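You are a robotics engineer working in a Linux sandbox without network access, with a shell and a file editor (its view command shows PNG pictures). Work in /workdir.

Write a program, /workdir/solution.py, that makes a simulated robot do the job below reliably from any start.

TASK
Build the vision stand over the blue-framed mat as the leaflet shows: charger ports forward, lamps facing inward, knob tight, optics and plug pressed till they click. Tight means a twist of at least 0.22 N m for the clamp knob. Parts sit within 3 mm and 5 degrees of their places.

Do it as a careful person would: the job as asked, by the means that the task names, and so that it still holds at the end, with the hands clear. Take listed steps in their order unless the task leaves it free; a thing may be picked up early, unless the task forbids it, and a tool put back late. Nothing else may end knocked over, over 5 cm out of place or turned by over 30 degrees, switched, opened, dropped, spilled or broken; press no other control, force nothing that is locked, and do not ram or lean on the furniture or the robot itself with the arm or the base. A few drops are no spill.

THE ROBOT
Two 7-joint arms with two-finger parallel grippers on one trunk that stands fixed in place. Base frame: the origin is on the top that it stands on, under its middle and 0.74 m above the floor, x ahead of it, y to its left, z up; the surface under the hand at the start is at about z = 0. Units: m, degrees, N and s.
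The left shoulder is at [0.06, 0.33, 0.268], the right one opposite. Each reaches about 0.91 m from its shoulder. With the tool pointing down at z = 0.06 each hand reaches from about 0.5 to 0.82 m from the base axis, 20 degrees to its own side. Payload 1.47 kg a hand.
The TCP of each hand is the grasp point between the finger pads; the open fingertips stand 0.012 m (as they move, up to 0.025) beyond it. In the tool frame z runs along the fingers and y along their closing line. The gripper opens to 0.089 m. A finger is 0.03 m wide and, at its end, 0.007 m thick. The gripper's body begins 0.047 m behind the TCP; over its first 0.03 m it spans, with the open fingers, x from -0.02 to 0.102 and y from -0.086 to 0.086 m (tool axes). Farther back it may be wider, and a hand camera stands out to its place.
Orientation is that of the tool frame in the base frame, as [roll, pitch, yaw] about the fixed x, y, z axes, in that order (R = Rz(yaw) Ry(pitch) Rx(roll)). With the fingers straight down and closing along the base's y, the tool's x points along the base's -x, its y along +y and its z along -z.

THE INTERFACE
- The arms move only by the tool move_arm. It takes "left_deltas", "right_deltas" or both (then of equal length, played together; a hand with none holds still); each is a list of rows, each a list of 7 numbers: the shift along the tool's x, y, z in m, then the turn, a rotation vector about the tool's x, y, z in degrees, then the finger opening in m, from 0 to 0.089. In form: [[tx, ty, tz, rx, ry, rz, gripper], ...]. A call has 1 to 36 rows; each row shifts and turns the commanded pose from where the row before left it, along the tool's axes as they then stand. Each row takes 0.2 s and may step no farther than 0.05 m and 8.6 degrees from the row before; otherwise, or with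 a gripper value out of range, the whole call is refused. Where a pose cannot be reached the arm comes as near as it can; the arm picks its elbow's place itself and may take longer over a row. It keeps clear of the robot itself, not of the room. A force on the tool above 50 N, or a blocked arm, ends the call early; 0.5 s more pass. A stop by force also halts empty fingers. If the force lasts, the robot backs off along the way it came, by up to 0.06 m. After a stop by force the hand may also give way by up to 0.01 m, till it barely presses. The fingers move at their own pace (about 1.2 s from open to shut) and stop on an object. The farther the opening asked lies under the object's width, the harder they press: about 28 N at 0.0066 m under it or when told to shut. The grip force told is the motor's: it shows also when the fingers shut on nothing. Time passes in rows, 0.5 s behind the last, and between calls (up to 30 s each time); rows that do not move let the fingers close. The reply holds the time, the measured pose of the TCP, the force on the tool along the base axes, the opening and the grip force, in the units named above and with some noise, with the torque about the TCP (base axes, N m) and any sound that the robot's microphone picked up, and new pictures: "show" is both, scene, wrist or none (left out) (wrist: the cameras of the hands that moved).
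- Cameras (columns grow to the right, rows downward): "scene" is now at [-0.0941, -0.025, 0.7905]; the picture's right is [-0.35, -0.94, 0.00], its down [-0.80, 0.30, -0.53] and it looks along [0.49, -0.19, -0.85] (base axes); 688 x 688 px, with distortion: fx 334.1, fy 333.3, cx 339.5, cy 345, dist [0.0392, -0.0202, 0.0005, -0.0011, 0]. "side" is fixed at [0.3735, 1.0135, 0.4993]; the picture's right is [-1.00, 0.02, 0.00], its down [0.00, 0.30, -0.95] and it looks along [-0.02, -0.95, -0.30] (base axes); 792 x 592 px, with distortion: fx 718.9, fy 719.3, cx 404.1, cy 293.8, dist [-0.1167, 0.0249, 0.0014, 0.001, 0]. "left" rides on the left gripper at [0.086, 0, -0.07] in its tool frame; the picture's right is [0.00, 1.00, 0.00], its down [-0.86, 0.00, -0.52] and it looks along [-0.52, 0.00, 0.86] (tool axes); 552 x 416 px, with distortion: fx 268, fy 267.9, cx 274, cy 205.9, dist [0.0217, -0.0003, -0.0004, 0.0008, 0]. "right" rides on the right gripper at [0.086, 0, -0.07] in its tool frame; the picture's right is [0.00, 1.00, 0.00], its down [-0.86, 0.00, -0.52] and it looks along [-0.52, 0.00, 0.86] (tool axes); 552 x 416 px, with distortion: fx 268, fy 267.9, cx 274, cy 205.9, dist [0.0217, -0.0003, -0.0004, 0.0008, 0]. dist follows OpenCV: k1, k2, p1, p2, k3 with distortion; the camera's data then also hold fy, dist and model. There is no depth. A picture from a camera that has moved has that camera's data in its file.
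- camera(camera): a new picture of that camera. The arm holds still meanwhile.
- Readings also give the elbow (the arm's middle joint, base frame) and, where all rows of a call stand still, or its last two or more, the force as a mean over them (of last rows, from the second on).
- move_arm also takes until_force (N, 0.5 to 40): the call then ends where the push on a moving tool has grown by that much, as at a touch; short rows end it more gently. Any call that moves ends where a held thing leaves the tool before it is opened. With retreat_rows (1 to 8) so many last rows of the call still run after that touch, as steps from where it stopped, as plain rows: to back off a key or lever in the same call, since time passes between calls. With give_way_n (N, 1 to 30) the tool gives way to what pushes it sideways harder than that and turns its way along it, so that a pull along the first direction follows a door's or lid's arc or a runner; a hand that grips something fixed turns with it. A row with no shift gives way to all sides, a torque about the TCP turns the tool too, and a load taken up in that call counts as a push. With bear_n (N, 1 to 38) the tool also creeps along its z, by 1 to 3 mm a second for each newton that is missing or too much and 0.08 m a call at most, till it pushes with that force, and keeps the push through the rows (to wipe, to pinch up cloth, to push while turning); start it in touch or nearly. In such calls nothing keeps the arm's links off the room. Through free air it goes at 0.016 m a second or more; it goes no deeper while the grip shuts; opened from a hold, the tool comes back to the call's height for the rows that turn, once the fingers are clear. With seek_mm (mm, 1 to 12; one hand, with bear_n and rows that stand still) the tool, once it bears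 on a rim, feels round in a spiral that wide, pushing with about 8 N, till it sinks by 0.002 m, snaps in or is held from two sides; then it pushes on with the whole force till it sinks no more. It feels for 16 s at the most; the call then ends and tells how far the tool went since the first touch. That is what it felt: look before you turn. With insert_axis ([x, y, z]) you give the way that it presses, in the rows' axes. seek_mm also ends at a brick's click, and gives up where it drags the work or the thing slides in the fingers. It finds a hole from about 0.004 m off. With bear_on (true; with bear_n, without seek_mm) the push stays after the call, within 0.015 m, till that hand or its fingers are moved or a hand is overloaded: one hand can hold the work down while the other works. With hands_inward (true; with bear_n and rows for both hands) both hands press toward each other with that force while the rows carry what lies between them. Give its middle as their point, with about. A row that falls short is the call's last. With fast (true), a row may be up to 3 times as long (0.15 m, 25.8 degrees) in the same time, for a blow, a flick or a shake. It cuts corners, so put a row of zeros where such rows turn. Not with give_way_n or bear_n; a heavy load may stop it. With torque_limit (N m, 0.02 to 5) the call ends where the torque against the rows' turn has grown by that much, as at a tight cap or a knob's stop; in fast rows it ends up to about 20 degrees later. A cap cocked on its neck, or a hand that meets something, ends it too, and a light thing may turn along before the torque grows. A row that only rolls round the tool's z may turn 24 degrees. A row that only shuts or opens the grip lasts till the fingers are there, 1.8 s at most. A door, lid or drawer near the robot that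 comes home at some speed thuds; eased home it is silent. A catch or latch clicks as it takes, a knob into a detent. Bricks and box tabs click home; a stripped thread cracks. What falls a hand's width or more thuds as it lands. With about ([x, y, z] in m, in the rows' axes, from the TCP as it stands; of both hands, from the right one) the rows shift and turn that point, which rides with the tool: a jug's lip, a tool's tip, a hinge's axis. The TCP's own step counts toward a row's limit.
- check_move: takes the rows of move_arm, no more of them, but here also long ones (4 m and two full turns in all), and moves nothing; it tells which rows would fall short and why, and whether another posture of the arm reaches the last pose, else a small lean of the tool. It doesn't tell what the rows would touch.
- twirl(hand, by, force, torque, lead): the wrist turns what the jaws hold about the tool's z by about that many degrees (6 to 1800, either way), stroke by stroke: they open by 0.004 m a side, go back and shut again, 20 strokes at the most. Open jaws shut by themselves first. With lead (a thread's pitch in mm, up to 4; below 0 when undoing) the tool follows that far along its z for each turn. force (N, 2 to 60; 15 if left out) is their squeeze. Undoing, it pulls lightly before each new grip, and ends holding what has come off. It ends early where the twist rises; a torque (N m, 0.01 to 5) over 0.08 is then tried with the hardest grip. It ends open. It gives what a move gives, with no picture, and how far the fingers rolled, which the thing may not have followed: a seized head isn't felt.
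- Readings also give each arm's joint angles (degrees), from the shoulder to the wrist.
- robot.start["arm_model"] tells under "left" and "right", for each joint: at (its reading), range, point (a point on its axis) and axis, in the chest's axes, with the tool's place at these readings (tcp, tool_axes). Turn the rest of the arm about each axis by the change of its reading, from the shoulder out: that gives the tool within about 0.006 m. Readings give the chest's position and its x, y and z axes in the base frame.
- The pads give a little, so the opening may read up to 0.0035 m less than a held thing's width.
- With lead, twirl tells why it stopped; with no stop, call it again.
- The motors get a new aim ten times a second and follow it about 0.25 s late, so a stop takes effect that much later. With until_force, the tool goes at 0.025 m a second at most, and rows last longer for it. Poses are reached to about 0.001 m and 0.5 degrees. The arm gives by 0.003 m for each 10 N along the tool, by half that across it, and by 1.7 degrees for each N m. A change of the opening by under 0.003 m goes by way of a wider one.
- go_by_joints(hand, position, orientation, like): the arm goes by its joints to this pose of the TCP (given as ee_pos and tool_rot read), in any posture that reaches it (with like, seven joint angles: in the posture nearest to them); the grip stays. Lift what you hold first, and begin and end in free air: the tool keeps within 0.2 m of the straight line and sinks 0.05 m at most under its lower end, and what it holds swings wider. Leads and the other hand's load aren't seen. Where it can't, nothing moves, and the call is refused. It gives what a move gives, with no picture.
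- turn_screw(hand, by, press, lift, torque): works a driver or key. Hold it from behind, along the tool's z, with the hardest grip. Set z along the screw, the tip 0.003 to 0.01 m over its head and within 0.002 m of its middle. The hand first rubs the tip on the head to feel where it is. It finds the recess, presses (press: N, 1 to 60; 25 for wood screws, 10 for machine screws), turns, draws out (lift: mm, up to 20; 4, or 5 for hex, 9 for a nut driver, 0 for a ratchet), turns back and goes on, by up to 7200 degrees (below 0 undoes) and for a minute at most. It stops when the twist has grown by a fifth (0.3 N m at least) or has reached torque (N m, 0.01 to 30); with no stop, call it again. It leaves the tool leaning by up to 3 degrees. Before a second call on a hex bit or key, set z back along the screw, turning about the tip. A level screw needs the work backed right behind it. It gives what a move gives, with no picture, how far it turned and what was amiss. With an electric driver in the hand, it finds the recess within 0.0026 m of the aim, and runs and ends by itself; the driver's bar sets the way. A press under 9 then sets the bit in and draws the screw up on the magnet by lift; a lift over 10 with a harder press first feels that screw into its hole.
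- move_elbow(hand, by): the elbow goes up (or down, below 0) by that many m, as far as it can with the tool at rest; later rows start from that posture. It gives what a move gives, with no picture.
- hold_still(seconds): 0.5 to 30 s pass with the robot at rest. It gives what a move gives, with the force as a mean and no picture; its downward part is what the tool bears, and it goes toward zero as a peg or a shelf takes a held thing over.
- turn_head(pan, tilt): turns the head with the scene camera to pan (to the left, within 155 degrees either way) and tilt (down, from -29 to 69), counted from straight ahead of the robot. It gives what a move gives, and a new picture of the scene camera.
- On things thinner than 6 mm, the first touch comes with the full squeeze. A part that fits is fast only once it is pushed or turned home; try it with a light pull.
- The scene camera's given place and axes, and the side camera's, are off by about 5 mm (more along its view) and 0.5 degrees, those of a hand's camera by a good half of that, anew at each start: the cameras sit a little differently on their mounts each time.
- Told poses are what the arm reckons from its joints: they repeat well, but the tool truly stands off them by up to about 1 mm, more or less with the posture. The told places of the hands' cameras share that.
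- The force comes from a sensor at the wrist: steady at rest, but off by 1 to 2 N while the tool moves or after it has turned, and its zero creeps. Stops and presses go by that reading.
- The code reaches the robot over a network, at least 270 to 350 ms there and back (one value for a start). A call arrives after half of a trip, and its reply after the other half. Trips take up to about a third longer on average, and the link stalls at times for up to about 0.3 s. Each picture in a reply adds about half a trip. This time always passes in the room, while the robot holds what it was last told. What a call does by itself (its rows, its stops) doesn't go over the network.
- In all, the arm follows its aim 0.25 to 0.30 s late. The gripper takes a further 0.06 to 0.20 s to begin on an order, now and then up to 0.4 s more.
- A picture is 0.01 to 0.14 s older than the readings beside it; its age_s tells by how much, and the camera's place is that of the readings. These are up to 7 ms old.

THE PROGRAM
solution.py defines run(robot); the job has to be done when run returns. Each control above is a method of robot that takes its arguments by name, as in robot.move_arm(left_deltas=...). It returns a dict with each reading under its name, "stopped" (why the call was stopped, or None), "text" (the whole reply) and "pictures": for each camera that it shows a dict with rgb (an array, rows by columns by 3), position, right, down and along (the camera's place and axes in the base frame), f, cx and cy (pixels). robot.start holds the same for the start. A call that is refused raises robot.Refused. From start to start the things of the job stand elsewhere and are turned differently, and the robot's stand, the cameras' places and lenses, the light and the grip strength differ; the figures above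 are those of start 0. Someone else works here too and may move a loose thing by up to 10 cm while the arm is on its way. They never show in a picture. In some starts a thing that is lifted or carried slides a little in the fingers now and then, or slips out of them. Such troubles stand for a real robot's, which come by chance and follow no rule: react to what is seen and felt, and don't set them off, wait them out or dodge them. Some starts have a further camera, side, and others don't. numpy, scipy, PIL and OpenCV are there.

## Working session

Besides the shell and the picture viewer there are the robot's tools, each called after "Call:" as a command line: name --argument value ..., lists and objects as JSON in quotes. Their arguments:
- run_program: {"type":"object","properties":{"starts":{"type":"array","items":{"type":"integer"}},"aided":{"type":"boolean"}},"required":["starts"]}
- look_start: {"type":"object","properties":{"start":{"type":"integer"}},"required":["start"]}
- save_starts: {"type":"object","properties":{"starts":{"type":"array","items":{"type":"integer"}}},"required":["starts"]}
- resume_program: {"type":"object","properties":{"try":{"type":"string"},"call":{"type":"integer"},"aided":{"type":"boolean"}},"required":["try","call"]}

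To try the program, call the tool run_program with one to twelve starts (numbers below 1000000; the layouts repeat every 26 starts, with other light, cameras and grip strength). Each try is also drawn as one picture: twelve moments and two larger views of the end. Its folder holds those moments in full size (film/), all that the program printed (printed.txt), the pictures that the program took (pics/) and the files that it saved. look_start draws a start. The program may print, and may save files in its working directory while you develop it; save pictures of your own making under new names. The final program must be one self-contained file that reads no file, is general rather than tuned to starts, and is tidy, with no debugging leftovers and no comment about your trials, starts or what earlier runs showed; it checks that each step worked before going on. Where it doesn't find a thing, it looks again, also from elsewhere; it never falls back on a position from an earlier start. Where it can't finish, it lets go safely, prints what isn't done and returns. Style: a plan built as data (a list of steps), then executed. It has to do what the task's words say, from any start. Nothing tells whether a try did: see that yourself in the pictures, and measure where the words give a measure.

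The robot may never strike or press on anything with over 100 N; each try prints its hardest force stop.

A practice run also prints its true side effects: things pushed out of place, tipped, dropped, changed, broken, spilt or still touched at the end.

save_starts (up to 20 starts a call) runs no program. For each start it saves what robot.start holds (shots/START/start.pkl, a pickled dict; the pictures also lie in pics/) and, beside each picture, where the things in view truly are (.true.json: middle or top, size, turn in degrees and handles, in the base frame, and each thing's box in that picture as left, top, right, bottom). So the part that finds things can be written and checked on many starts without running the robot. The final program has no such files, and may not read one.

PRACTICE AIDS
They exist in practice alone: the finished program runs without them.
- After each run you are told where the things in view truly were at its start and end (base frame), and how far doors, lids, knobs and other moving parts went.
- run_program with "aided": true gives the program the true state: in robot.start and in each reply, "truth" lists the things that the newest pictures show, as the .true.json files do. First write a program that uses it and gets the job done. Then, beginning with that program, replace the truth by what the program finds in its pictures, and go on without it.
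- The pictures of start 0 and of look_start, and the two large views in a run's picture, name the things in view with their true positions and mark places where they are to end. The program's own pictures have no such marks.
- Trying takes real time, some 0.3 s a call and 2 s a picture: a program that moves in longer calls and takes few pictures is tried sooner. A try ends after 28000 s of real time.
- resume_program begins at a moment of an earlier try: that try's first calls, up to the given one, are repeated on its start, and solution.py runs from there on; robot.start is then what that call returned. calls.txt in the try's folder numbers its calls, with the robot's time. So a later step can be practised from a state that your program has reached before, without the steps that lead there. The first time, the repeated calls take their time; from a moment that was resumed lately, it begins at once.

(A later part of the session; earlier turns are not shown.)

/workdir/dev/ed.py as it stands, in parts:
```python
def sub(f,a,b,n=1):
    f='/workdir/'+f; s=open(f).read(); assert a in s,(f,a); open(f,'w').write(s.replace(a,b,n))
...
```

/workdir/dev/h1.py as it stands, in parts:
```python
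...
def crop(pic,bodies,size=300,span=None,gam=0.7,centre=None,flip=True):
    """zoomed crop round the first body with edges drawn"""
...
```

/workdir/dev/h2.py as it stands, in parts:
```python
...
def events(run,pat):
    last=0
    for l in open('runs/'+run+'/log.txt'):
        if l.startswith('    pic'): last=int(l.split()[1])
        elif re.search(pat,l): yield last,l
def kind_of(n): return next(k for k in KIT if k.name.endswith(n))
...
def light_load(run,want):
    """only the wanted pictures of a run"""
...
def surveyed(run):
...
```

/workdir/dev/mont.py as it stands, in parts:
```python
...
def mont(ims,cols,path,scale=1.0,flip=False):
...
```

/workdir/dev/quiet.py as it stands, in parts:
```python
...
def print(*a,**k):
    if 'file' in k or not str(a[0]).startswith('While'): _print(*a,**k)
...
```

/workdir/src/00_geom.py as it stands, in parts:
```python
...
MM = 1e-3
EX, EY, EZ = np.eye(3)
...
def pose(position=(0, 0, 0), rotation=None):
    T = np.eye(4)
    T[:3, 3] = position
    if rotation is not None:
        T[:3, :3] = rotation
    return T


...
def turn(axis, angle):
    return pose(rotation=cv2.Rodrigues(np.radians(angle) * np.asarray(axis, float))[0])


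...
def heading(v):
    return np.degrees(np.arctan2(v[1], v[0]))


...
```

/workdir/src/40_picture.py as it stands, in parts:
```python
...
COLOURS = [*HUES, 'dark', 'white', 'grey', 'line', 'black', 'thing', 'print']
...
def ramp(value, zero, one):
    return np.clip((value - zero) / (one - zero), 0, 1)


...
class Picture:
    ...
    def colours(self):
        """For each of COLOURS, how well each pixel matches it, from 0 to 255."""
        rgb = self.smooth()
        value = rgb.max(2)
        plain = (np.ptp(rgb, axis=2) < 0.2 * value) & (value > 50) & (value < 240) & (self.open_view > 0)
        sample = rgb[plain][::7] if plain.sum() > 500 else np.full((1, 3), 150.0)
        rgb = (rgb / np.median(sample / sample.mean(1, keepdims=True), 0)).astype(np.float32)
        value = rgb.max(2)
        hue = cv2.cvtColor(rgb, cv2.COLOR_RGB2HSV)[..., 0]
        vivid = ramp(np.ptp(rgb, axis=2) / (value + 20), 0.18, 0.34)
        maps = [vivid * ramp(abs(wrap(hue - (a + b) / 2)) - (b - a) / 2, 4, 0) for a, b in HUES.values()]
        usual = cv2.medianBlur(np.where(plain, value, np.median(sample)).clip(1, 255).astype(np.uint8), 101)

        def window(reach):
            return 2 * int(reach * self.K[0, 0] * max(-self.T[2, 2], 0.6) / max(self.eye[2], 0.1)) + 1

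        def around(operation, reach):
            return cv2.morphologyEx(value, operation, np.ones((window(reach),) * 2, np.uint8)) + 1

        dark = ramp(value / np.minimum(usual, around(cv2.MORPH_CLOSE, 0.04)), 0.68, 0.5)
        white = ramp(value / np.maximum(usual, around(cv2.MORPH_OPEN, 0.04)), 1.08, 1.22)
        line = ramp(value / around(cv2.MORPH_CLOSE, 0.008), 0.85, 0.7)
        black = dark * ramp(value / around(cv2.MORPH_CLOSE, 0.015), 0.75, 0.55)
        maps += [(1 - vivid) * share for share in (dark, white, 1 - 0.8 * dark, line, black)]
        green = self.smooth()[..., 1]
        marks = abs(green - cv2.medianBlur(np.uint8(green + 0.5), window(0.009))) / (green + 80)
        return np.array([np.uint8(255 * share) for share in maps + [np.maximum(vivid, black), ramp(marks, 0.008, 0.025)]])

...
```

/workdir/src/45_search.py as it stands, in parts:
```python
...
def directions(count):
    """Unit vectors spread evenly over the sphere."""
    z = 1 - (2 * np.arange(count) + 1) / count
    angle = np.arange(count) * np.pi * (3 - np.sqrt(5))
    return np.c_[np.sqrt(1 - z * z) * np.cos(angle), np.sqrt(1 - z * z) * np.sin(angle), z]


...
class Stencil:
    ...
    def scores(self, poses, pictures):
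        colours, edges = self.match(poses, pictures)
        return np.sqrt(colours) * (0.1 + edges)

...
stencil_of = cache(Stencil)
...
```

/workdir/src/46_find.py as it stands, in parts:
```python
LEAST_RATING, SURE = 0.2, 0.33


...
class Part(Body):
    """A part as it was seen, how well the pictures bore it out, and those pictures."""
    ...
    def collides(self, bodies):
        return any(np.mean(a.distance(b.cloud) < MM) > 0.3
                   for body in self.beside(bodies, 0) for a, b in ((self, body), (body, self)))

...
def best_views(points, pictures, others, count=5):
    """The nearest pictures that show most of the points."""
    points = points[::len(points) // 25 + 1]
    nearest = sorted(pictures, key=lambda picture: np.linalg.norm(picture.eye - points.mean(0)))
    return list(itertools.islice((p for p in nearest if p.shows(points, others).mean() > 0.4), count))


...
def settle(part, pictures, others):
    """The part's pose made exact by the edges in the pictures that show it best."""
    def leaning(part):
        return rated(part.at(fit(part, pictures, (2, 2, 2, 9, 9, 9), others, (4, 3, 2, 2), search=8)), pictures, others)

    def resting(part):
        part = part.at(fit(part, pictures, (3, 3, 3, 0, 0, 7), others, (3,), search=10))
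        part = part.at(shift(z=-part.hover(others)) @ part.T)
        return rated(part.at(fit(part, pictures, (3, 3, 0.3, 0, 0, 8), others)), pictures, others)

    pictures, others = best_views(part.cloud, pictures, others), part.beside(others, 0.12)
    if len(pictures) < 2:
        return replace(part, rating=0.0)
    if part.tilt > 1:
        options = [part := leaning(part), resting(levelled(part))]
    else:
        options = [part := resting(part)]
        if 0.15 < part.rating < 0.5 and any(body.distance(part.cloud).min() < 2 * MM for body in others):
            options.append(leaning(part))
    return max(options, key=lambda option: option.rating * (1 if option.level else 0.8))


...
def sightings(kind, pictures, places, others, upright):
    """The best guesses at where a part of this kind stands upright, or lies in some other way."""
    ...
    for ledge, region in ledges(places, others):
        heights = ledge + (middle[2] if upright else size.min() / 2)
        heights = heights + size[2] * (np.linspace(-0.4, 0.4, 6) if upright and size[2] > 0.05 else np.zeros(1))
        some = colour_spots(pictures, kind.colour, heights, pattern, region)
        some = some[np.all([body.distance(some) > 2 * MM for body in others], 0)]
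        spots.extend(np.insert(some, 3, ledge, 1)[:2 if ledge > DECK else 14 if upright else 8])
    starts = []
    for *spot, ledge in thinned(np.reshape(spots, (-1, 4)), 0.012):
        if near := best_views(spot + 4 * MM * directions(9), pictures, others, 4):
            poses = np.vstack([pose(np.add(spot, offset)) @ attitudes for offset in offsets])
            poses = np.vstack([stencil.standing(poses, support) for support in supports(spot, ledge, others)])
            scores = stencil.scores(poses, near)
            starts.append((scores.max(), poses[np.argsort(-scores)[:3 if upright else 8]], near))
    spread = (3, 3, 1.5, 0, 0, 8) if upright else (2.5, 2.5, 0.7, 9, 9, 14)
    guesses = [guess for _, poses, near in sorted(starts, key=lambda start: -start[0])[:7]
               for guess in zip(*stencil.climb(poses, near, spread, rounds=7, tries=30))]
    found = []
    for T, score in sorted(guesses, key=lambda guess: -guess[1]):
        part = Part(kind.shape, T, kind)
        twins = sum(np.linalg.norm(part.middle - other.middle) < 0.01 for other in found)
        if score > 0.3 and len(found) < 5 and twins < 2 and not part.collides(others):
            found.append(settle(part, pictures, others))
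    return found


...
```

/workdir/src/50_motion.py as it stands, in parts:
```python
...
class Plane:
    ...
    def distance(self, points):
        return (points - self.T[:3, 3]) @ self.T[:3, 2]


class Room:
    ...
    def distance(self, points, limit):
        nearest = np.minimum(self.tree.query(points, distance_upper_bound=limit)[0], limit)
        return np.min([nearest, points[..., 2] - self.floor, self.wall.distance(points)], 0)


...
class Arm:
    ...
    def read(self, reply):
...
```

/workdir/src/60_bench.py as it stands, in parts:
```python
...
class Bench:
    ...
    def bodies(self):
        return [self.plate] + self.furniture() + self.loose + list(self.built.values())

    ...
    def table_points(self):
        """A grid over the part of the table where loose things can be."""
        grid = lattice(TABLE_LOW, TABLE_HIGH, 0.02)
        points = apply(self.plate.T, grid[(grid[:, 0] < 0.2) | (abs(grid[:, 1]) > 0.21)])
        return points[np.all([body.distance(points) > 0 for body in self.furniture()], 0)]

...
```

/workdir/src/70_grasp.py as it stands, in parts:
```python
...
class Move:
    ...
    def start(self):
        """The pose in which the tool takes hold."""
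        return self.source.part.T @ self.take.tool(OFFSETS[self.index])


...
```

View /tmp/m.png

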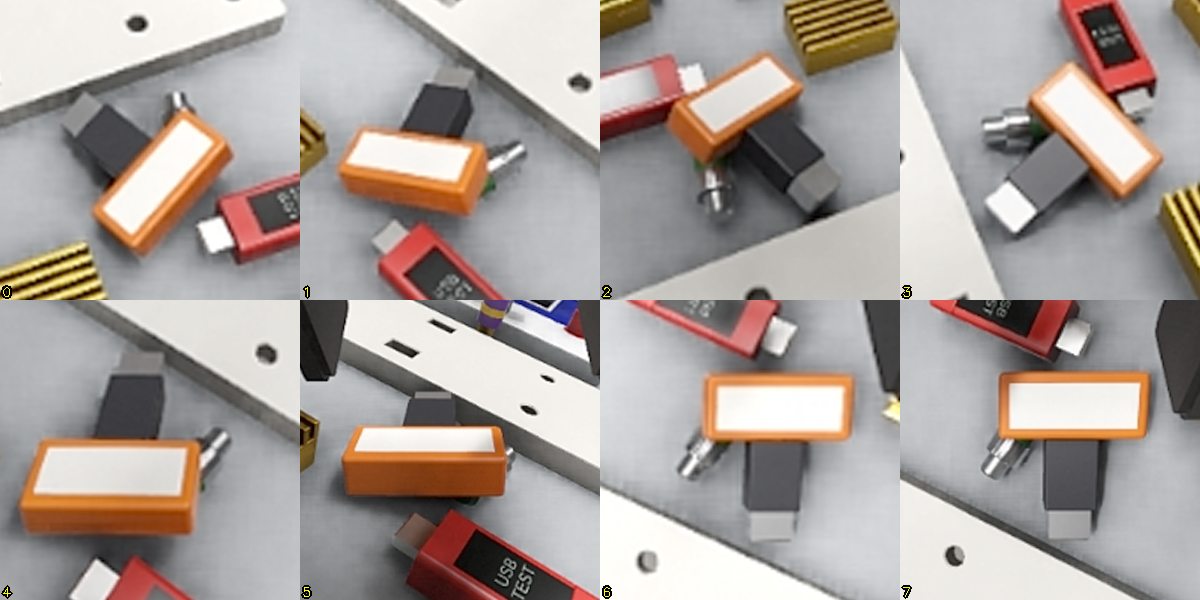

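```bash
cd /workdir && cat src/50_motion.py
```

```text
# ---------------------------------------------------------------- moving the arms

REST = np.array([-115.0, -30, 0, 125, 0, 85, 0])


class Trouble(Exception):
    """Something that was tried did not work. The weight tells how much that speaks against trying it again."""
    weight = 1.5


class Blocked(Trouble):
    """An arm could not go where it was sent."""
    weight = 5.0


class OutOfReach(Blocked):
    """An arm would have come too near the robot itself, or to the end of a joint."""


class Rethink(Trouble):
    """A part is not quite as the move was planned for."""
    weight = 0.3


class Plane:
    """All that lies below the x-y plane of a pose."""

    def __init__(self, T):
        self.T = T

    def distance(self, points):
        return (points - self.T[:3, 3]) @ self.T[:3, 2]


class Room:
    """What an arm must keep off: all below a floor, the wall behind the table, and a cloud of points."""

    def __init__(self, points, wall, floor):
        self.tree, self.wall, self.floor = cKDTree(points), wall, floor

    def distance(self, points, limit):
        nearest = np.minimum(self.tree.query(points, distance_upper_bound=limit)[0], limit)
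        return np.min([nearest, points[..., 2] - self.floor, self.wall.distance(points)], 0)


def gaps(a, b):
    """The gap between each sphere of a (n, i, 4) and each of b (n, j, 4)."""
    squares = (np.sum(a[..., :3] ** 2, -1)[..., None] + np.sum(b[..., :3] ** 2, -1)[..., None, :]
               - 2 * a[..., :3] @ transposed(b[..., :3]))
    return np.sqrt(np.maximum(squares, 0)) - a[..., 3, None] - b[..., None, :, 3]


def wrist_flip(q):
    """0 for postures with the wrist the usual way round, else the way in which it is rolled over."""
    return np.sign(q[..., 4]) * ((q[..., 5] < 0) & (abs(q[..., 4]) > 90))


@lru_cache(40)
def sparse_cloud(shape):
    return thinned(np.r_[shape.creases[0], shape.skin[0]], 14 * MM)


class Arm:
    """One arm: its readings, its clearances and its moves."""
    SELF_GAP, NEIGHBOUR_GAP, ROOM_GAP, TOOL_GAP = 14 * MM, 48 * MM, 20 * MM, 14 * MM
    PACE = np.array([1.0, 1.0, 0.8, 0.8, 0.6, 0.6, 0.4])
    LINK = LIMB_LINKS[:, None]
    OWN_GAPS = np.select([(LINK >= 5) & (LIMB_LINKS == 0), LINK + (LINK == 6) - LIMB_LINKS >= 3],
                         [NEIGHBOUR_GAP, SELF_GAP], -np.inf)

    def __init__(self, robot, name, sounds):
        self.robot, self.name, self.sounds = robot, name, sounds
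        self.chain = Chain(robot.start['arm_model'][name], robot.start['chest position'])
        self.foot = Body(ARM_FOOT, pose(self.chain.shoulder * [1, 1, 0]))
        self.mount = Mount()
        self.other = None
        self.load = None
        self.opening = OPEN
        self.reckoning = pose()
        self.way_in = []
        self.read(robot.start)
        self.waiting = self.spheres(self.q)[0]

    def read(self, reply):
        position, angles, self.q, self.force, self.torque = (
            np.array(reply[f'{self.name}_{key}'], float)
            for key in ('ee_pos', 'tool_rot', 'joint angles', 'contact_force', 'ft_torque'))
        self.told = pose(position, Rotation.from_euler('xyz', angles, degrees=True).as_matrix())
        self.width = reply[f'{self.name}_gripper_width']
        if reply.get('heard'):
            self.sounds.append(reply['heard'])
        return reply

    @property
    def holding(self):
        """Whether something keeps the fingers from closing as far as they were told to."""
        return self.width > self.opening + 2.5 * MM

    @property
    def T(self):
        """The tool's pose, in agreement with the place told for its camera in the last picture."""
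        return self.told @ self.reckoning

    def picture(self, *poses):
        """Go straight through the poses, if any, and take a picture at rest."""
        if poses:
            self.glide(*poses)
        data = self.play(self.still(1), show='wrist')['pictures'][self.name]
        self.reckoning = inverse(self.told) @ camera_pose(data) @ inverse(HAND_CAMERA)
        spheres = np.r_[self.spheres(self.q)[0, LIMB_LINKS < 5], self.neighbours]
        return Picture(data, self.mount, spheres, Body(fingers_shape(round(self.width, 3)), self.T))

    # Clearances

    def spheres(self, q):
        origins, axes = self.chain.frames(q)
        middles = origins[:, LIMB_LINKS] + np.einsum('nkij,kj->nki', axes[:, LIMB_LINKS], LIMB_BEADS[:, :3])
        return np.insert(middles, 3, LIMB_BEADS[:, 3], 2)

    @property
    def neighbours(self):
        """The mast, and the other arm where it waits while this one works."""
        return np.r_[self.other.waiting, MAST_BEADS]

    def from_foot(self, T):
        """The level way to that pose from the nearer of the two arms' feet."""
        return min(((T - arm.foot.T)[:3, 3] * [1, 1, 0] for arm in (self, self.other)), key=np.linalg.norm)

    def limb_slack(self, q, room):
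        """For each posture, how much more room the links have than they need."""
        own = self.spheres(q)
        limbs = own[:, (LIMB_LINKS > 0) & (LIMB_LINKS < 6)]
        return np.min([(gaps(own, own) - self.OWN_GAPS).min((1, 2)),
                       gaps(own, self.neighbours).min((1, 2)) - self.NEIGHBOUR_GAP,
                       (room.distance(limbs[..., :3], 0.09) - limbs[..., 3]).min(1) - self.ROOM_GAP], 0)

    def tool_slack(self, positions, rotations, room, opening=None, load=None):
        """For each tool pose, how much more room the gripper and its load have than they need."""
        points = sparse_cloud(gripper_shape(round(opening or self.width, 2)))
        load = load or self.load
        if load:
            points = np.r_[points, apply(load.T, sparse_cloud(load.shape))]
        points = points @ transposed(rotations) + positions[..., None, :]
        return room.distance(points, 0.03).min(-1) - self.TOOL_GAP

    def slack(self, q, room):
        origins, axes = self.chain.frames(q)
        return np.minimum(self.limb_slack(q, room), self.tool_slack(origins[:, 6], axes[:, 6], room))

    def trace(self, q, poses, room, leeway=0.0):
        """The posture that the arm ends in if its tool goes through the poses, or None if it cannot."""
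        path = [q]
        for T in poses[::-3][::-1]:
            path.append(self.chain.follow(path[-1], T))
            if path[-1] is None or abs(path[-1] - path[-2]).max() > 60:
                return None
        return path[-1] if self.limb_slack(np.array(path), room).min() > -leeway else None

    def postures(self, poses, room, flip=None):
        """Postures at the first pose from which the tool can go on through the others, the best first.

        Each comes with a measure of its awkwardness.
        """
        options = self.chain.postures(poses[-1], 7.0)
        options = options if flip is None else options[wrist_flip(options) == flip]
        if not len(options):
            return
        x, y = self.spheres(options)[..., :2].T
        behind_mast = np.any((x < 0) & (abs(y) < 0.04), 0)
        slack = np.where(behind_mast, 0, self.limb_slack(options, room))
        ends = np.minimum(options - self.chain.low, self.chain.high - options)
        awkward = (2 * ramp(slack, 0.02, 0) + np.sum(ramp(ends, 20, 0) ** 2, 1) + ramp(options[:, 3], 55, 25)
                   + 0.5 * ramp(abs(options[:, 1]), 12, 0) + 0.5 * ramp(abs(options[:, 5]), 15, 0)
                   + 2 * ramp(options[:, 3], 155, 172) + 2 * ramp(options[:, 1], -55, -90)
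                   + ramp(abs(options[:, 0]), 115, 160) + np.sum((options[:, [2, 4]] / 120) ** 2, 1))
        travel = np.linalg.norm((options - self.q) * self.PACE, axis=1) / 250
        for index in [i for i in np.argsort(awkward + travel) if slack[i] > 0][:12:2]:
            if (q := self.trace(options[index], poses[-2::-1], room)) is not None:
                yield q, awkward[index] + 2 * ramp(self.limb_slack(q, room)[0], 0.016, 0)

    # Moves through free air

    def route(self, goal, room):
        """Postures that lead to the goal along clear straight lines of the joints, or None."""
        floor = np.minimum(self.slack(np.array([self.q, goal]), room) - MM, 0)

        def clear(a, b):
            line = np.linspace(a, b, 2 + int(np.linalg.norm((b - a) * self.PACE) / 2))
            nearness = [ramp(np.linalg.norm((line - end) * self.PACE, axis=1), 25, 8) for end in (self.q, goal)]
            needed = np.min(floor[:, None] * nearness, 0)
            return all(np.all(self.slack(line[part], room) >= needed[part])
                       for part in (slice(len(line) // 2 % 5, None, 5), slice(None)))

        def exits(q):
            away = self.from_foot(T := self.chain.forward(q))
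            ways = [0.04 * EZ, 0.1 * EZ] if np.linalg.norm(away) > 0.18 else [0.1 * unit(away), 0.15 * EX + 0.04 * EZ]
            ends = [self.chain.follow(q, pose(way) @ T) for way in ways]
            return [[q]] + [[q, end] for end in ends if end is not None and clear(q, end)]

        def nearest(tree, q):
            return min(tree, key=lambda branch: np.linalg.norm((branch[-1] - q) * self.PACE))

        def shortened(path):
            if len(path) == 1:
                return []
            skip = next(i for i in range(len(path) - 1, 0, -1) if i == 1 or clear(path[0], path[i]))
            return [path[skip]] + shortened(path[skip:])

        if clear(self.q, goal):
            return [goal]
        trees = exits(self.q), exits(goal)
        pairs = sorted(itertools.product(*map(enumerate, trees)), key=lambda pair: pair[0][0] ** 2 + pair[1][0] ** 2)
        for (_, out), (_, back) in pairs[1:]:
            if clear(out[-1], back[-1]):
                return shortened(out + back[::-1])
        random = np.random.default_rng(0)
        for count in range(300):
            aim = self.q + random.random() * (goal - self.q)
            if self.load:
                aim = self.chain.follow(aim, pose(0.08 * (random.normal(size=3) + EZ)) @ self.chain.forward(aim))
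            else:
                aim[1:6] += random.random() * (REST[1:6] - aim[1:6])
                aim = np.clip(aim + random.normal(size=7) * (6 + count / 12), self.chain.low + 15, self.chain.high - 15)
            if aim is None or self.slack(aim, room)[0] < 0:
                continue
            branches = [nearest(tree, aim) for tree in trees]
            reached = [clear(branch[-1], aim) for branch in branches]
            if all(reached):
                return shortened(branches[0] + [aim] + branches[1][::-1])
            for tree, branch in itertools.compress(zip(trees, branches), reached):
                tree.append(branch + [aim])
        return None

    def legs(self, a, b):
        """Cut a line of the joints into legs on which the tool keeps near a straight line."""
        tcp = self.chain.frames(np.linspace(a, b, 9))[0][:, 6]
        bulge = np.linalg.norm(tcp - np.linspace(tcp[0], tcp[-1], 9), axis=1).max()
        if bulge < 0.12 and tcp[:, 2].min() > min(tcp[0, 2], tcp[-1, 2]) - 0.03:
            return [b]
        return self.legs(a, (a + b) / 2) + self.legs((a + b) / 2, b)

    def swing(self, q):
        """Go to a posture by the joints or, if that is refused, along the tool's path."""
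        T = self.chain.forward(q)
        angles = Rotation.from_matrix(T[:3, :3]).as_euler('xyz', degrees=True)
        try:
            reply = self.read(self.robot.go_by_joints(
                hand=self.name, position=T[:3, 3].tolist(), orientation=angles.tolist(), like=q.tolist()))
        except self.robot.Refused:
            line = np.linspace(self.q, q, 2 + int(abs(q - self.q).max() / 12))
            return self.glide(*map(self.chain.forward, line[1:]), step=0.04, swing=8.0)
        if reply['stopped']:
            raise Blocked(f'the {self.name} arm was stopped: {reply["stopped"]}')

    def back_off(self, room):
        """Take the tool a little farther from the robot, if there is room for that."""
        T = pose(0.06 * unit(self.from_foot(self.T))) @ self.T
        if self.tool_slack(T[:3, 3], T[:3, :3], room) > 0:
            self.glide(T)

    def travel(self, goal, room):
        """Go to a posture by a clear route, which is planned anew where the arm has strayed from it.

        Tells whether the tool got there.
        """
        for _ in range(4):
            route = self.route(goal, room)
            if route is None:
                break
            try:
                for q in [q for a, b in itertools.pairwise([self.q] + route) for q in self.legs(a, b)]:
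                    self.swing(q)
                    if abs(self.spheres(q) - self.spheres(self.q)).max() > 0.03:
                        break
            except OutOfReach:
                self.back_off(room)
            if close(self.T, self.chain.forward(goal), 0.012, 4):
                return True
        return False

    def park(self, room):
        for _ in range(2):
            if abs(self.q - REST).max() > 20:
                with suppress(Blocked):
                    self.travel(REST, room)
        self.waiting = self.spheres(self.q)[0]

    # Straight moves

    def rows(self, *poses, step=0.02, swing=6.0):
        """Rows that lead from where the tool is through the poses."""
        rows = []
        for a, b in itertools.pairwise((self.T, *poses)):
            distance, angle = apart(a, b)
            count = int(max(1, np.ceil(distance / step), np.ceil(angle / swing)))
            whole = step_of(inverse(a) @ b)
            for i in range(count):
                row = step_of(inverse(nudge(whole * i / count)) @ nudge(whole * (i + 1) / count))
                rows.append([*row[:3].tolist(), *np.degrees(row[3:]).tolist(), self.opening])
        return rows

    def still(self, count):
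        return [[0.0] * 6 + [self.opening]] * count

    def play(self, rows, **options):
        for first in range(0, len(rows), 36):
            reply = self.read(self.robot.move_arm(**{f'{self.name}_deltas': rows[first:first + 36]}, **options))
            if reply['stopped']:
                break
            if 'out of reach' in reply['text']:
                raise OutOfReach(f'the {self.name} arm cannot reach that far')
        return reply

    def glide(self, *poses, rest=0, **pace):
        if stopped := self.play(self.rows(*poses, **pace) + self.still(rest))['stopped']:
            raise Blocked(f'the {self.name} arm was stopped: {stopped}')

    def feel(self, *poses, force, step):
        """Go slowly through the poses till the tool meets something."""
        self.play(self.rows(*poses, step=step), until_force=force)

    def inch(self, way):
        """Shift the tool's aim by a small step, given in the base frame, and let the force settle."""
        self.play([[*(way @ self.T[:3, :3]).tolist(), 0.0, 0.0, 0.0, self.opening]] + self.still(2))

    def withdraw(self):
        """Go back up the way that the tool came down."""
        way, self.way_in = [T for T in self.way_in[::-1] if T[2, 3] > self.T[2, 3] + 0.012], []
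        if way:
            self.glide(shift(z=0.01) @ self.T, *way)

    def grip(self, opening):
        self.opening = float(np.clip(opening, 0, OPEN))
        self.play(self.still(3))
```

```bash
cd /workdir && export OMP_NUM_THREADS=1 OPENBLAS_NUM_THREADS=1 && cat > dev/t_black.py <<'E'
exec(open('dev/h2.py').read())
k=kind_of('black peg')
def trial(B,pics,places,tp):
    oth=[b for b in B.bodies() if getattr(b,'kind',None) is not k]
    g=[p for up in (True,False) for p in sightings(k,pics,places,oth,up)]
    t=[p for p in g if np.linalg.norm(p.middle-tp)<.006]; f=[p for p in g if p not in t]
    bf=max(f,key=lambda p:p.rating,default=None)
    return '%.2f/%.2f'%(max([p.rating for p in t],default=0),bf.rating if bf else 0)+(str(np.round(bf.middle*1e3).astype(int)) if bf and bf.rating>.25 else '')
if sys.argv[1]=='25':
    run='032_start25'; B=surveyed(run); tp=np.array([.319,.024,.008])
    ev=[(n,l) for n,l in events(run,'^found')]
    sets=[range(0,18),range(18,22),range(24,28)]+[range(n-10,n+1) for n,l in ev if l.startswith('found 11')][:4]
    for ids in sets:
        pics=list(light_load(run,ids)[1].values()); places=B.table_points()
        if len(pics)<5: places=places[np.linalg.norm((places-tp)[:,:2],axis=1)<.16]
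        print(len(pics),trial(B,pics,places,tp),flush=True)
else:
    for run in sys.argv[1:]:
        run=run.split('/')[-1]; B=surveyed(run); n=next(events(run,'^found'))[0]+1
        tp=[p.middle for p in B.loose if p.kind is k]
        if not tp: continue
        pics=list(light_load(run,range(n))[1].values())
        print(run,trial(B,pics,B.table_points(),tp[0]),flush=True)
E
(python3 dev/t_black.py runs/030_* runs/032_start5[234] > /tmp/b1.txt 2>&1 &  python3 dev/t_black.py runs/031_* runs/032_start5[67] > /tmp/b2.txt 2>&1; python3 dev/t_black.py 25 > /tmp/b3.txt 2>&1; wait); cat /tmp/b[123].txt
```

```text
030_start10 0.58/0.14
030_start11 0.55/0.00
030_start12 0.71/0.15
030_start15 0.54/0.15
030_start16 0.49/0.11
030_start18 0.60/0.35[ 518 -221    9]
032_start52 0.53/0.38[ 119 -245   12]
032_start53 0.41/0.27[ 401 -173   15]
032_start54 0.53/0.28[ 604 -576   20]
031_start19 0.43/0.27[ 199 -301   15]
031_start20 0.49/0.23
031_start21 0.61/0.25
031_start22 0.61/0.28[ 102 -573   15]
031_start23 0.49/0.00
031_start24 0.50/0.28[ 244 -448   15]
032_start56 0.49/0.17
032_start57 0.51/0.14
18 0.00/0.24
4 0.30/0.33[332  36  16]
4 0.00/0.25[ 432 -101   64]
11 0.00/0.00
11 0.00/0.00
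11 0.00/0.00
11 0.00/0.00
```

```bash
cd /workdir && export OMP_NUM_THREADS=1 OPENBLAS_NUM_THREADS=1 && cp -r src /tmp/src_032 && cat > /tmp/e.py <<'E'
exec(open('dev/ed.py').read())
sub('src/40_picture.py',"""        black = dark * ramp(value / around(cv2.MORPH_CLOSE, 0.015), 0.75, 0.55)
        maps += [(1 - vivid) * share for share in (dark, white, 1 - 0.8 * dark, line, black)]
""","""        deep = np.minimum(dark, ramp(value / np.percentile(sample, 25), 0.75, 0.5))
        black = deep * ramp(value / around(cv2.MORPH_CLOSE, 0.015), 0.75, 0.55)
        maps += [(1 - vivid) * share for share in (dark, white, 1 - 0.8 * deep, line, black)]
""")
E
cat dev/ed.py; python3 /tmp/e.py; python3 dev/t_black.py 25; cat > /tmp/a.py <<'E'
exec(open('dev/h2.py').read())
run='032_start25'
D,P=light_load(run,range(18,28)); tp=np.array([.319,.024,.008])
ims=[]; ids=(18,20,23,24,26)
for i in ids:
    p=P[i]; ims.append(crop(p,[],240,0.04,centre=tp))
for c in ('black','grey'):
  for i in ids:
    p=P[i]; rgb=p.rgb; p.colours; p.rgb=np.repeat(p.colours[COLOURS.index(c)][...,None],3,2); ims.append(crop(p,[],240,0.04,centre=tp,gam=1)); p.rgb=rgb
mont(ims,5,'/tmp/m.png')
E
python3 /tmp/a.py
```

```text
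def sub(f,a,b,n=1):
    f='/workdir/'+f; s=open(f).read(); assert a in s,(f,a); open(f,'w').write(s.replace(a,b,n))
def between(f,a,b,new):
    f='/workdir/'+f; s=open(f).read(); i=s.index(a); j=s.index(b,i) if b else len(s); open(f,'w').write(s[:i]+new+s[j:])
18 0.00/0.22
4 0.34/0.31[326  35   8]
4 0.35/0.34[333  36  15]
11 0.33/0.25[ 263 -272   15]
11 0.32/0.00
11 0.00/0.07
11 0.00/0.26[320  34  15]
```

View /tmp/m.png

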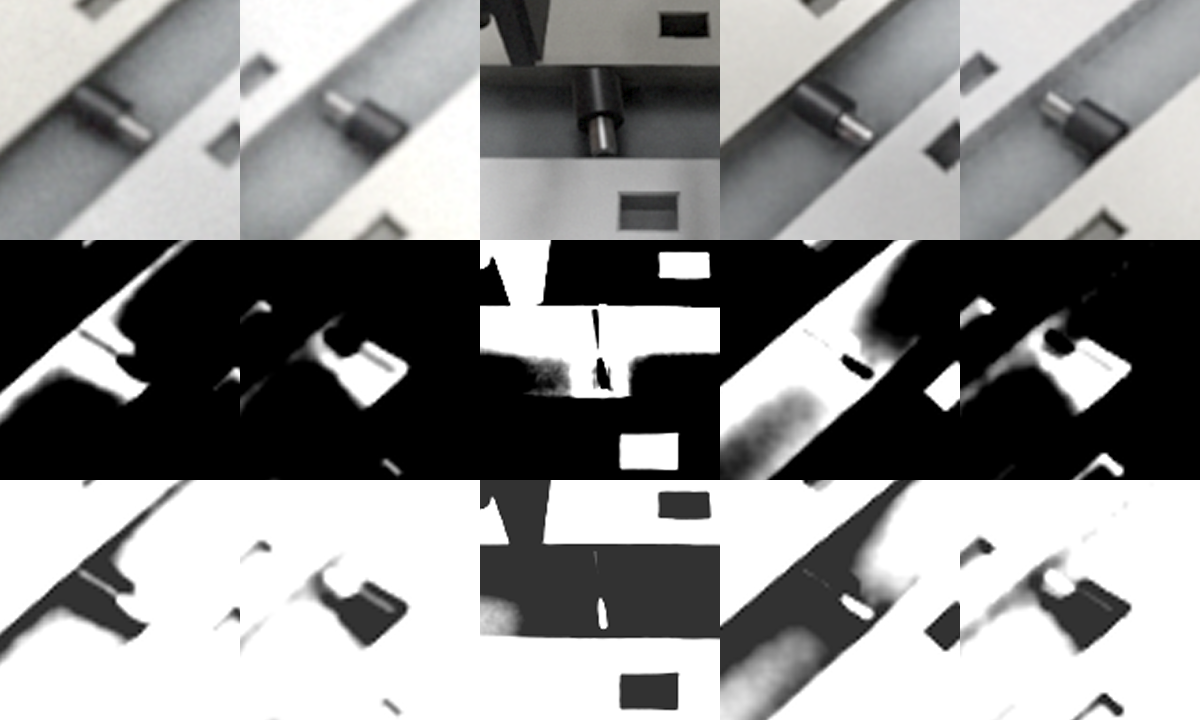

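```bash
cd /workdir && export OMP_NUM_THREADS=1 OPENBLAS_NUM_THREADS=1 && cat > /tmp/e.py <<'E'
exec(open('dev/ed.py').read())
sub('src/40_picture.py',"""        deep = np.minimum(dark, ramp(value / np.percentile(sample, 25), 0.75, 0.5))
""","""        deep = np.min([dark, ramp(value / np.percentile(sample, 25), 0.8, 0.55),
                       ramp(value / (around(cv2.MORPH_ERODE, 0.012) + 12), 3.2, 2)], 0)
""")
sub('src/46_find.py',"if score > 0.3 and len(found) < 5","if score > 0.25 and len(found) < 5")
E
python3 /tmp/e.py; python3 dev/t_black.py 25; python3 /tmp/a.py
```

```text
18 0.00/0.22
4 0.33/0.30[327  35   9]
4 0.38/0.34[333  36  15]
11 0.00/0.27[ 263 -272   15]
11 0.00/0.24
11 0.00/0.31[321  34  15]
11 0.00/0.15
```

View /tmp/m.png

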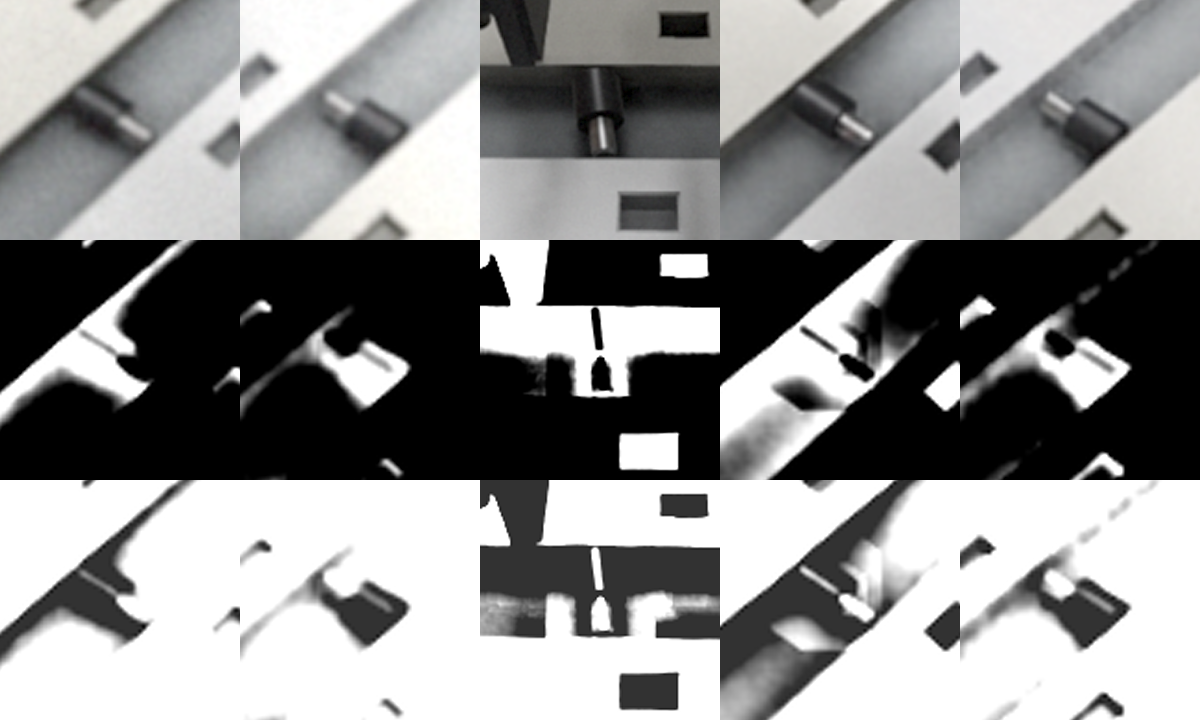

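```bash
cd /workdir && export OMP_NUM_THREADS=1 OPENBLAS_NUM_THREADS=1 && cat > /tmp/e.py <<'E'
exec(open('dev/ed.py').read())
sub('src/40_picture.py',"""        deep = np.min([dark, ramp(value / np.percentile(sample, 25), 0.8, 0.55),
                       ramp(value / (around(cv2.MORPH_ERODE, 0.012) + 12), 3.2, 2)], 0)
""","""        deep = np.minimum(dark, ramp(value / np.percentile(sample, 25), 0.75, 0.5))
""")
E
python3 /tmp/e.py; cat > /tmp/a.py <<'E'
exec(open('dev/h2.py').read())
run='032_start25'
B=surveyed(run); k=kind_of('black peg')
oth=B.bodies(); tp=np.array([.319,.024,.008])
_s=settle
def settle(part,pics,others):
    o=_s(part,pics,others); print('   settle',np.round(part.middle*1e3),round(part.tilt),'->',np.round(o.middle*1e3),round(o.tilt),round(heading(o.T[:,2])),round(o.rating,2)); return o
_c=colour_spots
def colour_spots(*a):
    o=_c(*a); s=o[np.all([b.distance(o)>2*MM for b in oth],0)]
    if len(s) and s[0,2]<.01: print(' spots',np.round(s[:8]*1e3).astype(int).tolist())
    return o
ev=[(n,l) for n,l in events(run,'^found')]
T=pose((.318,.026,.008))@turn(EZ,92)@turn(EY,90)@pose(-k.shape.middle)
for ids in [range(0,18)]+[range(n-10,n+1) for n,l in ev if l.startswith('found 11')][:4]:
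    pics=list(light_load(run,ids)[1].values())
    sightings(k,pics,B.table_points(),oth,False)
    near=best_views(tp+4*MM*directions(9),pics,oth,4); print('TRUE',stencil_of(k.shape).scores(T[None],near),[round(np.linalg.norm(p.eye-tp),2) for p in near],_s(Part(k.shape,T,k),pics,oth).rating)
E
python3 /tmp/a.py
```

```text
 spots [[317, 34, 8], [482, 352, 8], [47, -8, 8], [527, 382, 8], [518, 352, 8], [263, -281, 8], [-13, 310, 8], [32, -26, 8]]
   settle [-11. -41. 102.] 49 -> [-11. -41. 102.] 49 -43 0.0
   settle [-14. -39.  98.] 46 -> [-14. -39.  98.] 46 -46 0.0
   settle [-16. -37.  93.] 45 -> [-16. -37.  93.] 45 -47 0.0
   settle [-18. -34.  86.] 48 -> [-18. -34.  86.] 48 -44 0.0
   settle [ -9. -42. 112.] 35 -> [ -9. -42. 112.] 35 -50 0.0
TRUE [0.53] [np.float64(0.29), np.float64(0.31), np.float64(0.33), np.float64(0.34)] 0.3936182985915446
 spots [[320, 28, 8], [497, 337, 8], [500, 376, 8], [107, 169, 8], [56, 4, 8], [215, -119, 8], [209, -128, 8], [503, 352, 8]]
   settle [ 352. -386.  159.] 159 -> [ 352. -386.  159.] 159 -140 0.0
   settle [ 349. -388.  150.] 109 -> [ 349. -388.  150.] 109 -110 0.0
   settle [ 354. -378.  161.] 119 -> [ 354. -378.  161.] 119 -111 0.0
   settle [ 655. -304.  136.] 104 -> [ 655. -304.  136.] 104 -79 0.0
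   settle [320.  25.   7.] 92 -> [319.  26.   8.] 90 100 0.33
TRUE [0.45] [np.float64(0.34), np.float64(0.37), np.float64(0.41), np.float64(0.41)] 0.3316422540326237
 spots [[317, 31, 8], [497, 337, 8], [107, 169, 8], [500, 376, 8], [56, 7, 8], [-76, -410, 8], [209, -131, 8], [215, -119, 8]]
   settle [-84. -25. 102.] 85 -> [-84. -25. 102.] 85 10 0.0
   settle [-89. -24.  97.] 92 -> [-89. -24.  97.] 92 12 0.0
   settle [-83. -25. 108.] 85 -> [-83. -25. 108.] 85 -1 0.0
   settle [ 656. -305.  138.] 103 -> [ 656. -305.  138.] 103 -73 0.0
   settle [319.  23.   7.] 81 -> [319.  27.   8.] 90 101 0.32
TRUE [0.45] [np.float64(0.34), np.float64(0.37), np.float64(0.41), np.float64(0.41)] 0.32608394937164786
 spots [[317, 28, 8], [-7, -305, 8], [497, 337, 8], [-13, 313, 8], [-10, 322, 8], [209, -128, 8], [137, 58, 8], [473, 370, 8]]
   settle [  -5. -299.   18.] 48 -> [  -5. -299.   18.] 48 37 0.0
   settle [-88.  26. 105.] 64 -> [-88.  26. 105.] 64 10 0.0
   settle [-93.  24. 103.] 80 -> [-93.  24. 103.] 80 9 0.0
   settle [   8. -295.   23.] 77 -> [   8. -295.   23.] 77 -177 0.0
   settle [   9. -294.   24.] 82 -> [   9. -294.   24.] 82 -171 0.0
TRUE [0.42] [np.float64(0.33), np.float64(0.34), np.float64(0.41), np.float64(0.43)] 0.26455443840172677
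 spots [[317, 28, 8], [497, 337, 8], [-7, -305, 8], [-13, 313, 8], [473, 370, 8], [-10, 322, 8], [209, -128, 8], [461, 370, 8]]
   settle [  -4. -299.   19.] 42 -> [  -4. -299.   19.] 42 44 0.0
   settle [ 350. -389.  154.] 167 -> [ 350. -389.  154.] 167 -179 0.0
   settle [ 353. -380.  161.] 117 -> [ 353. -380.  161.] 117 -111 0.0
   settle [   9. -295.   24.] 91 -> [   9. -295.   24.] 91 -177 0.0
   settle [   8. -296.   24.] 86 -> [   8. -296.   24.] 86 -176 0.0
TRUE [0.42] [np.float64(0.33), np.float64(0.34), np.float64(0.41), np.float64(0.43)] 0.3982201414789953
```

```bash
cd /workdir && export OMP_NUM_THREADS=1 OPENBLAS_NUM_THREADS=1 && cat > /tmp/e.py <<'E'
exec(open('dev/ed.py').read())
f='src/46_find.py'
sub(f,"        if near := best_views(spot + 4 * MM * directions(9), pictures, others, 4):\n","        if len(near := best_views(spot + 4 * MM * directions(9), pictures, others, 4)) > 1:\n")
sub(f,"key=lambda start: -start[0])[:7]","key=lambda start: -start[0])[:10]")
sub(f,"""        if score > 0.25 and len(found) < 5 and twins < 2 and not part.collides(others):
""","""        enough = 5 if any(other.rating > CLEAR for other in found) else 16
        if score > 0.3 and len(found) < enough and twins < 2 and not part.collides(others):
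""")
sub(f,"LEAST_RATING, SURE = 0.2, 0.33\n","""# ---------------------------------------------------------------- finding parts

# The ratings above which a sighting is worth a closer look, is trusted, and is beyond doubt.
LEAST_RATING, SURE, CLEAR = 0.2, 0.33, 0.5
""")
sub(f,"if 0.15 < part.rating < 0.5 and","if 0.15 < part.rating < CLEAR and")
E
python3 /tmp/e.py; (python3 dev/t_black.py runs/030_* runs/032_start5[234] > /tmp/b1.txt 2>&1 &  python3 dev/t_black.py runs/031_* runs/032_start5[67] > /tmp/b2.txt 2>&1; time python3 dev/t_black.py 25 > /tmp/b3.txt 2>&1; wait); cat /tmp/b[123].txt
```

```text
030_start10 0.57/0.29[472 351   8]
030_start11 0.56/0.26[ 251 -258   15]
030_start12 0.63/0.27[ 246 -285   15]
030_start15 0.54/0.25[ 525 -328  149]
030_start16 0.49/0.32[  28 -546   15]
030_start18 0.63/0.34[ 519 -221    8]
032_start52 0.54/0.27[ 118 -247    8]
032_start53 0.42/0.37[ 403 -191    8]
032_start54 0.53/0.31[ 605 -575   15]
031_start19 0.44/0.33[ 301 -209    9]
031_start20 0.51/0.31[ 392 -673   15]
031_start21 0.64/0.20
031_start22 0.65/0.25
031_start23 0.50/0.26[205 374  12]
031_start24 0.50/0.36[ 248 -446   15]
032_start56 0.49/0.28[536 273  63]
032_start57 0.53/0.18
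18 0.39/0.27[334  35  15]
4 0.34/0.31[326  35   8]
4 0.35/0.34[333  36  15]
11 0.34/0.25[ 263 -272   15]
11 0.33/0.32[37  4 49]
11 0.36/0.27[ 263 -272   15]
11 0.39/0.35[ 737 -356    8]
real	0m56.792s
user	2m16.379s
sys	0m3.681s
```

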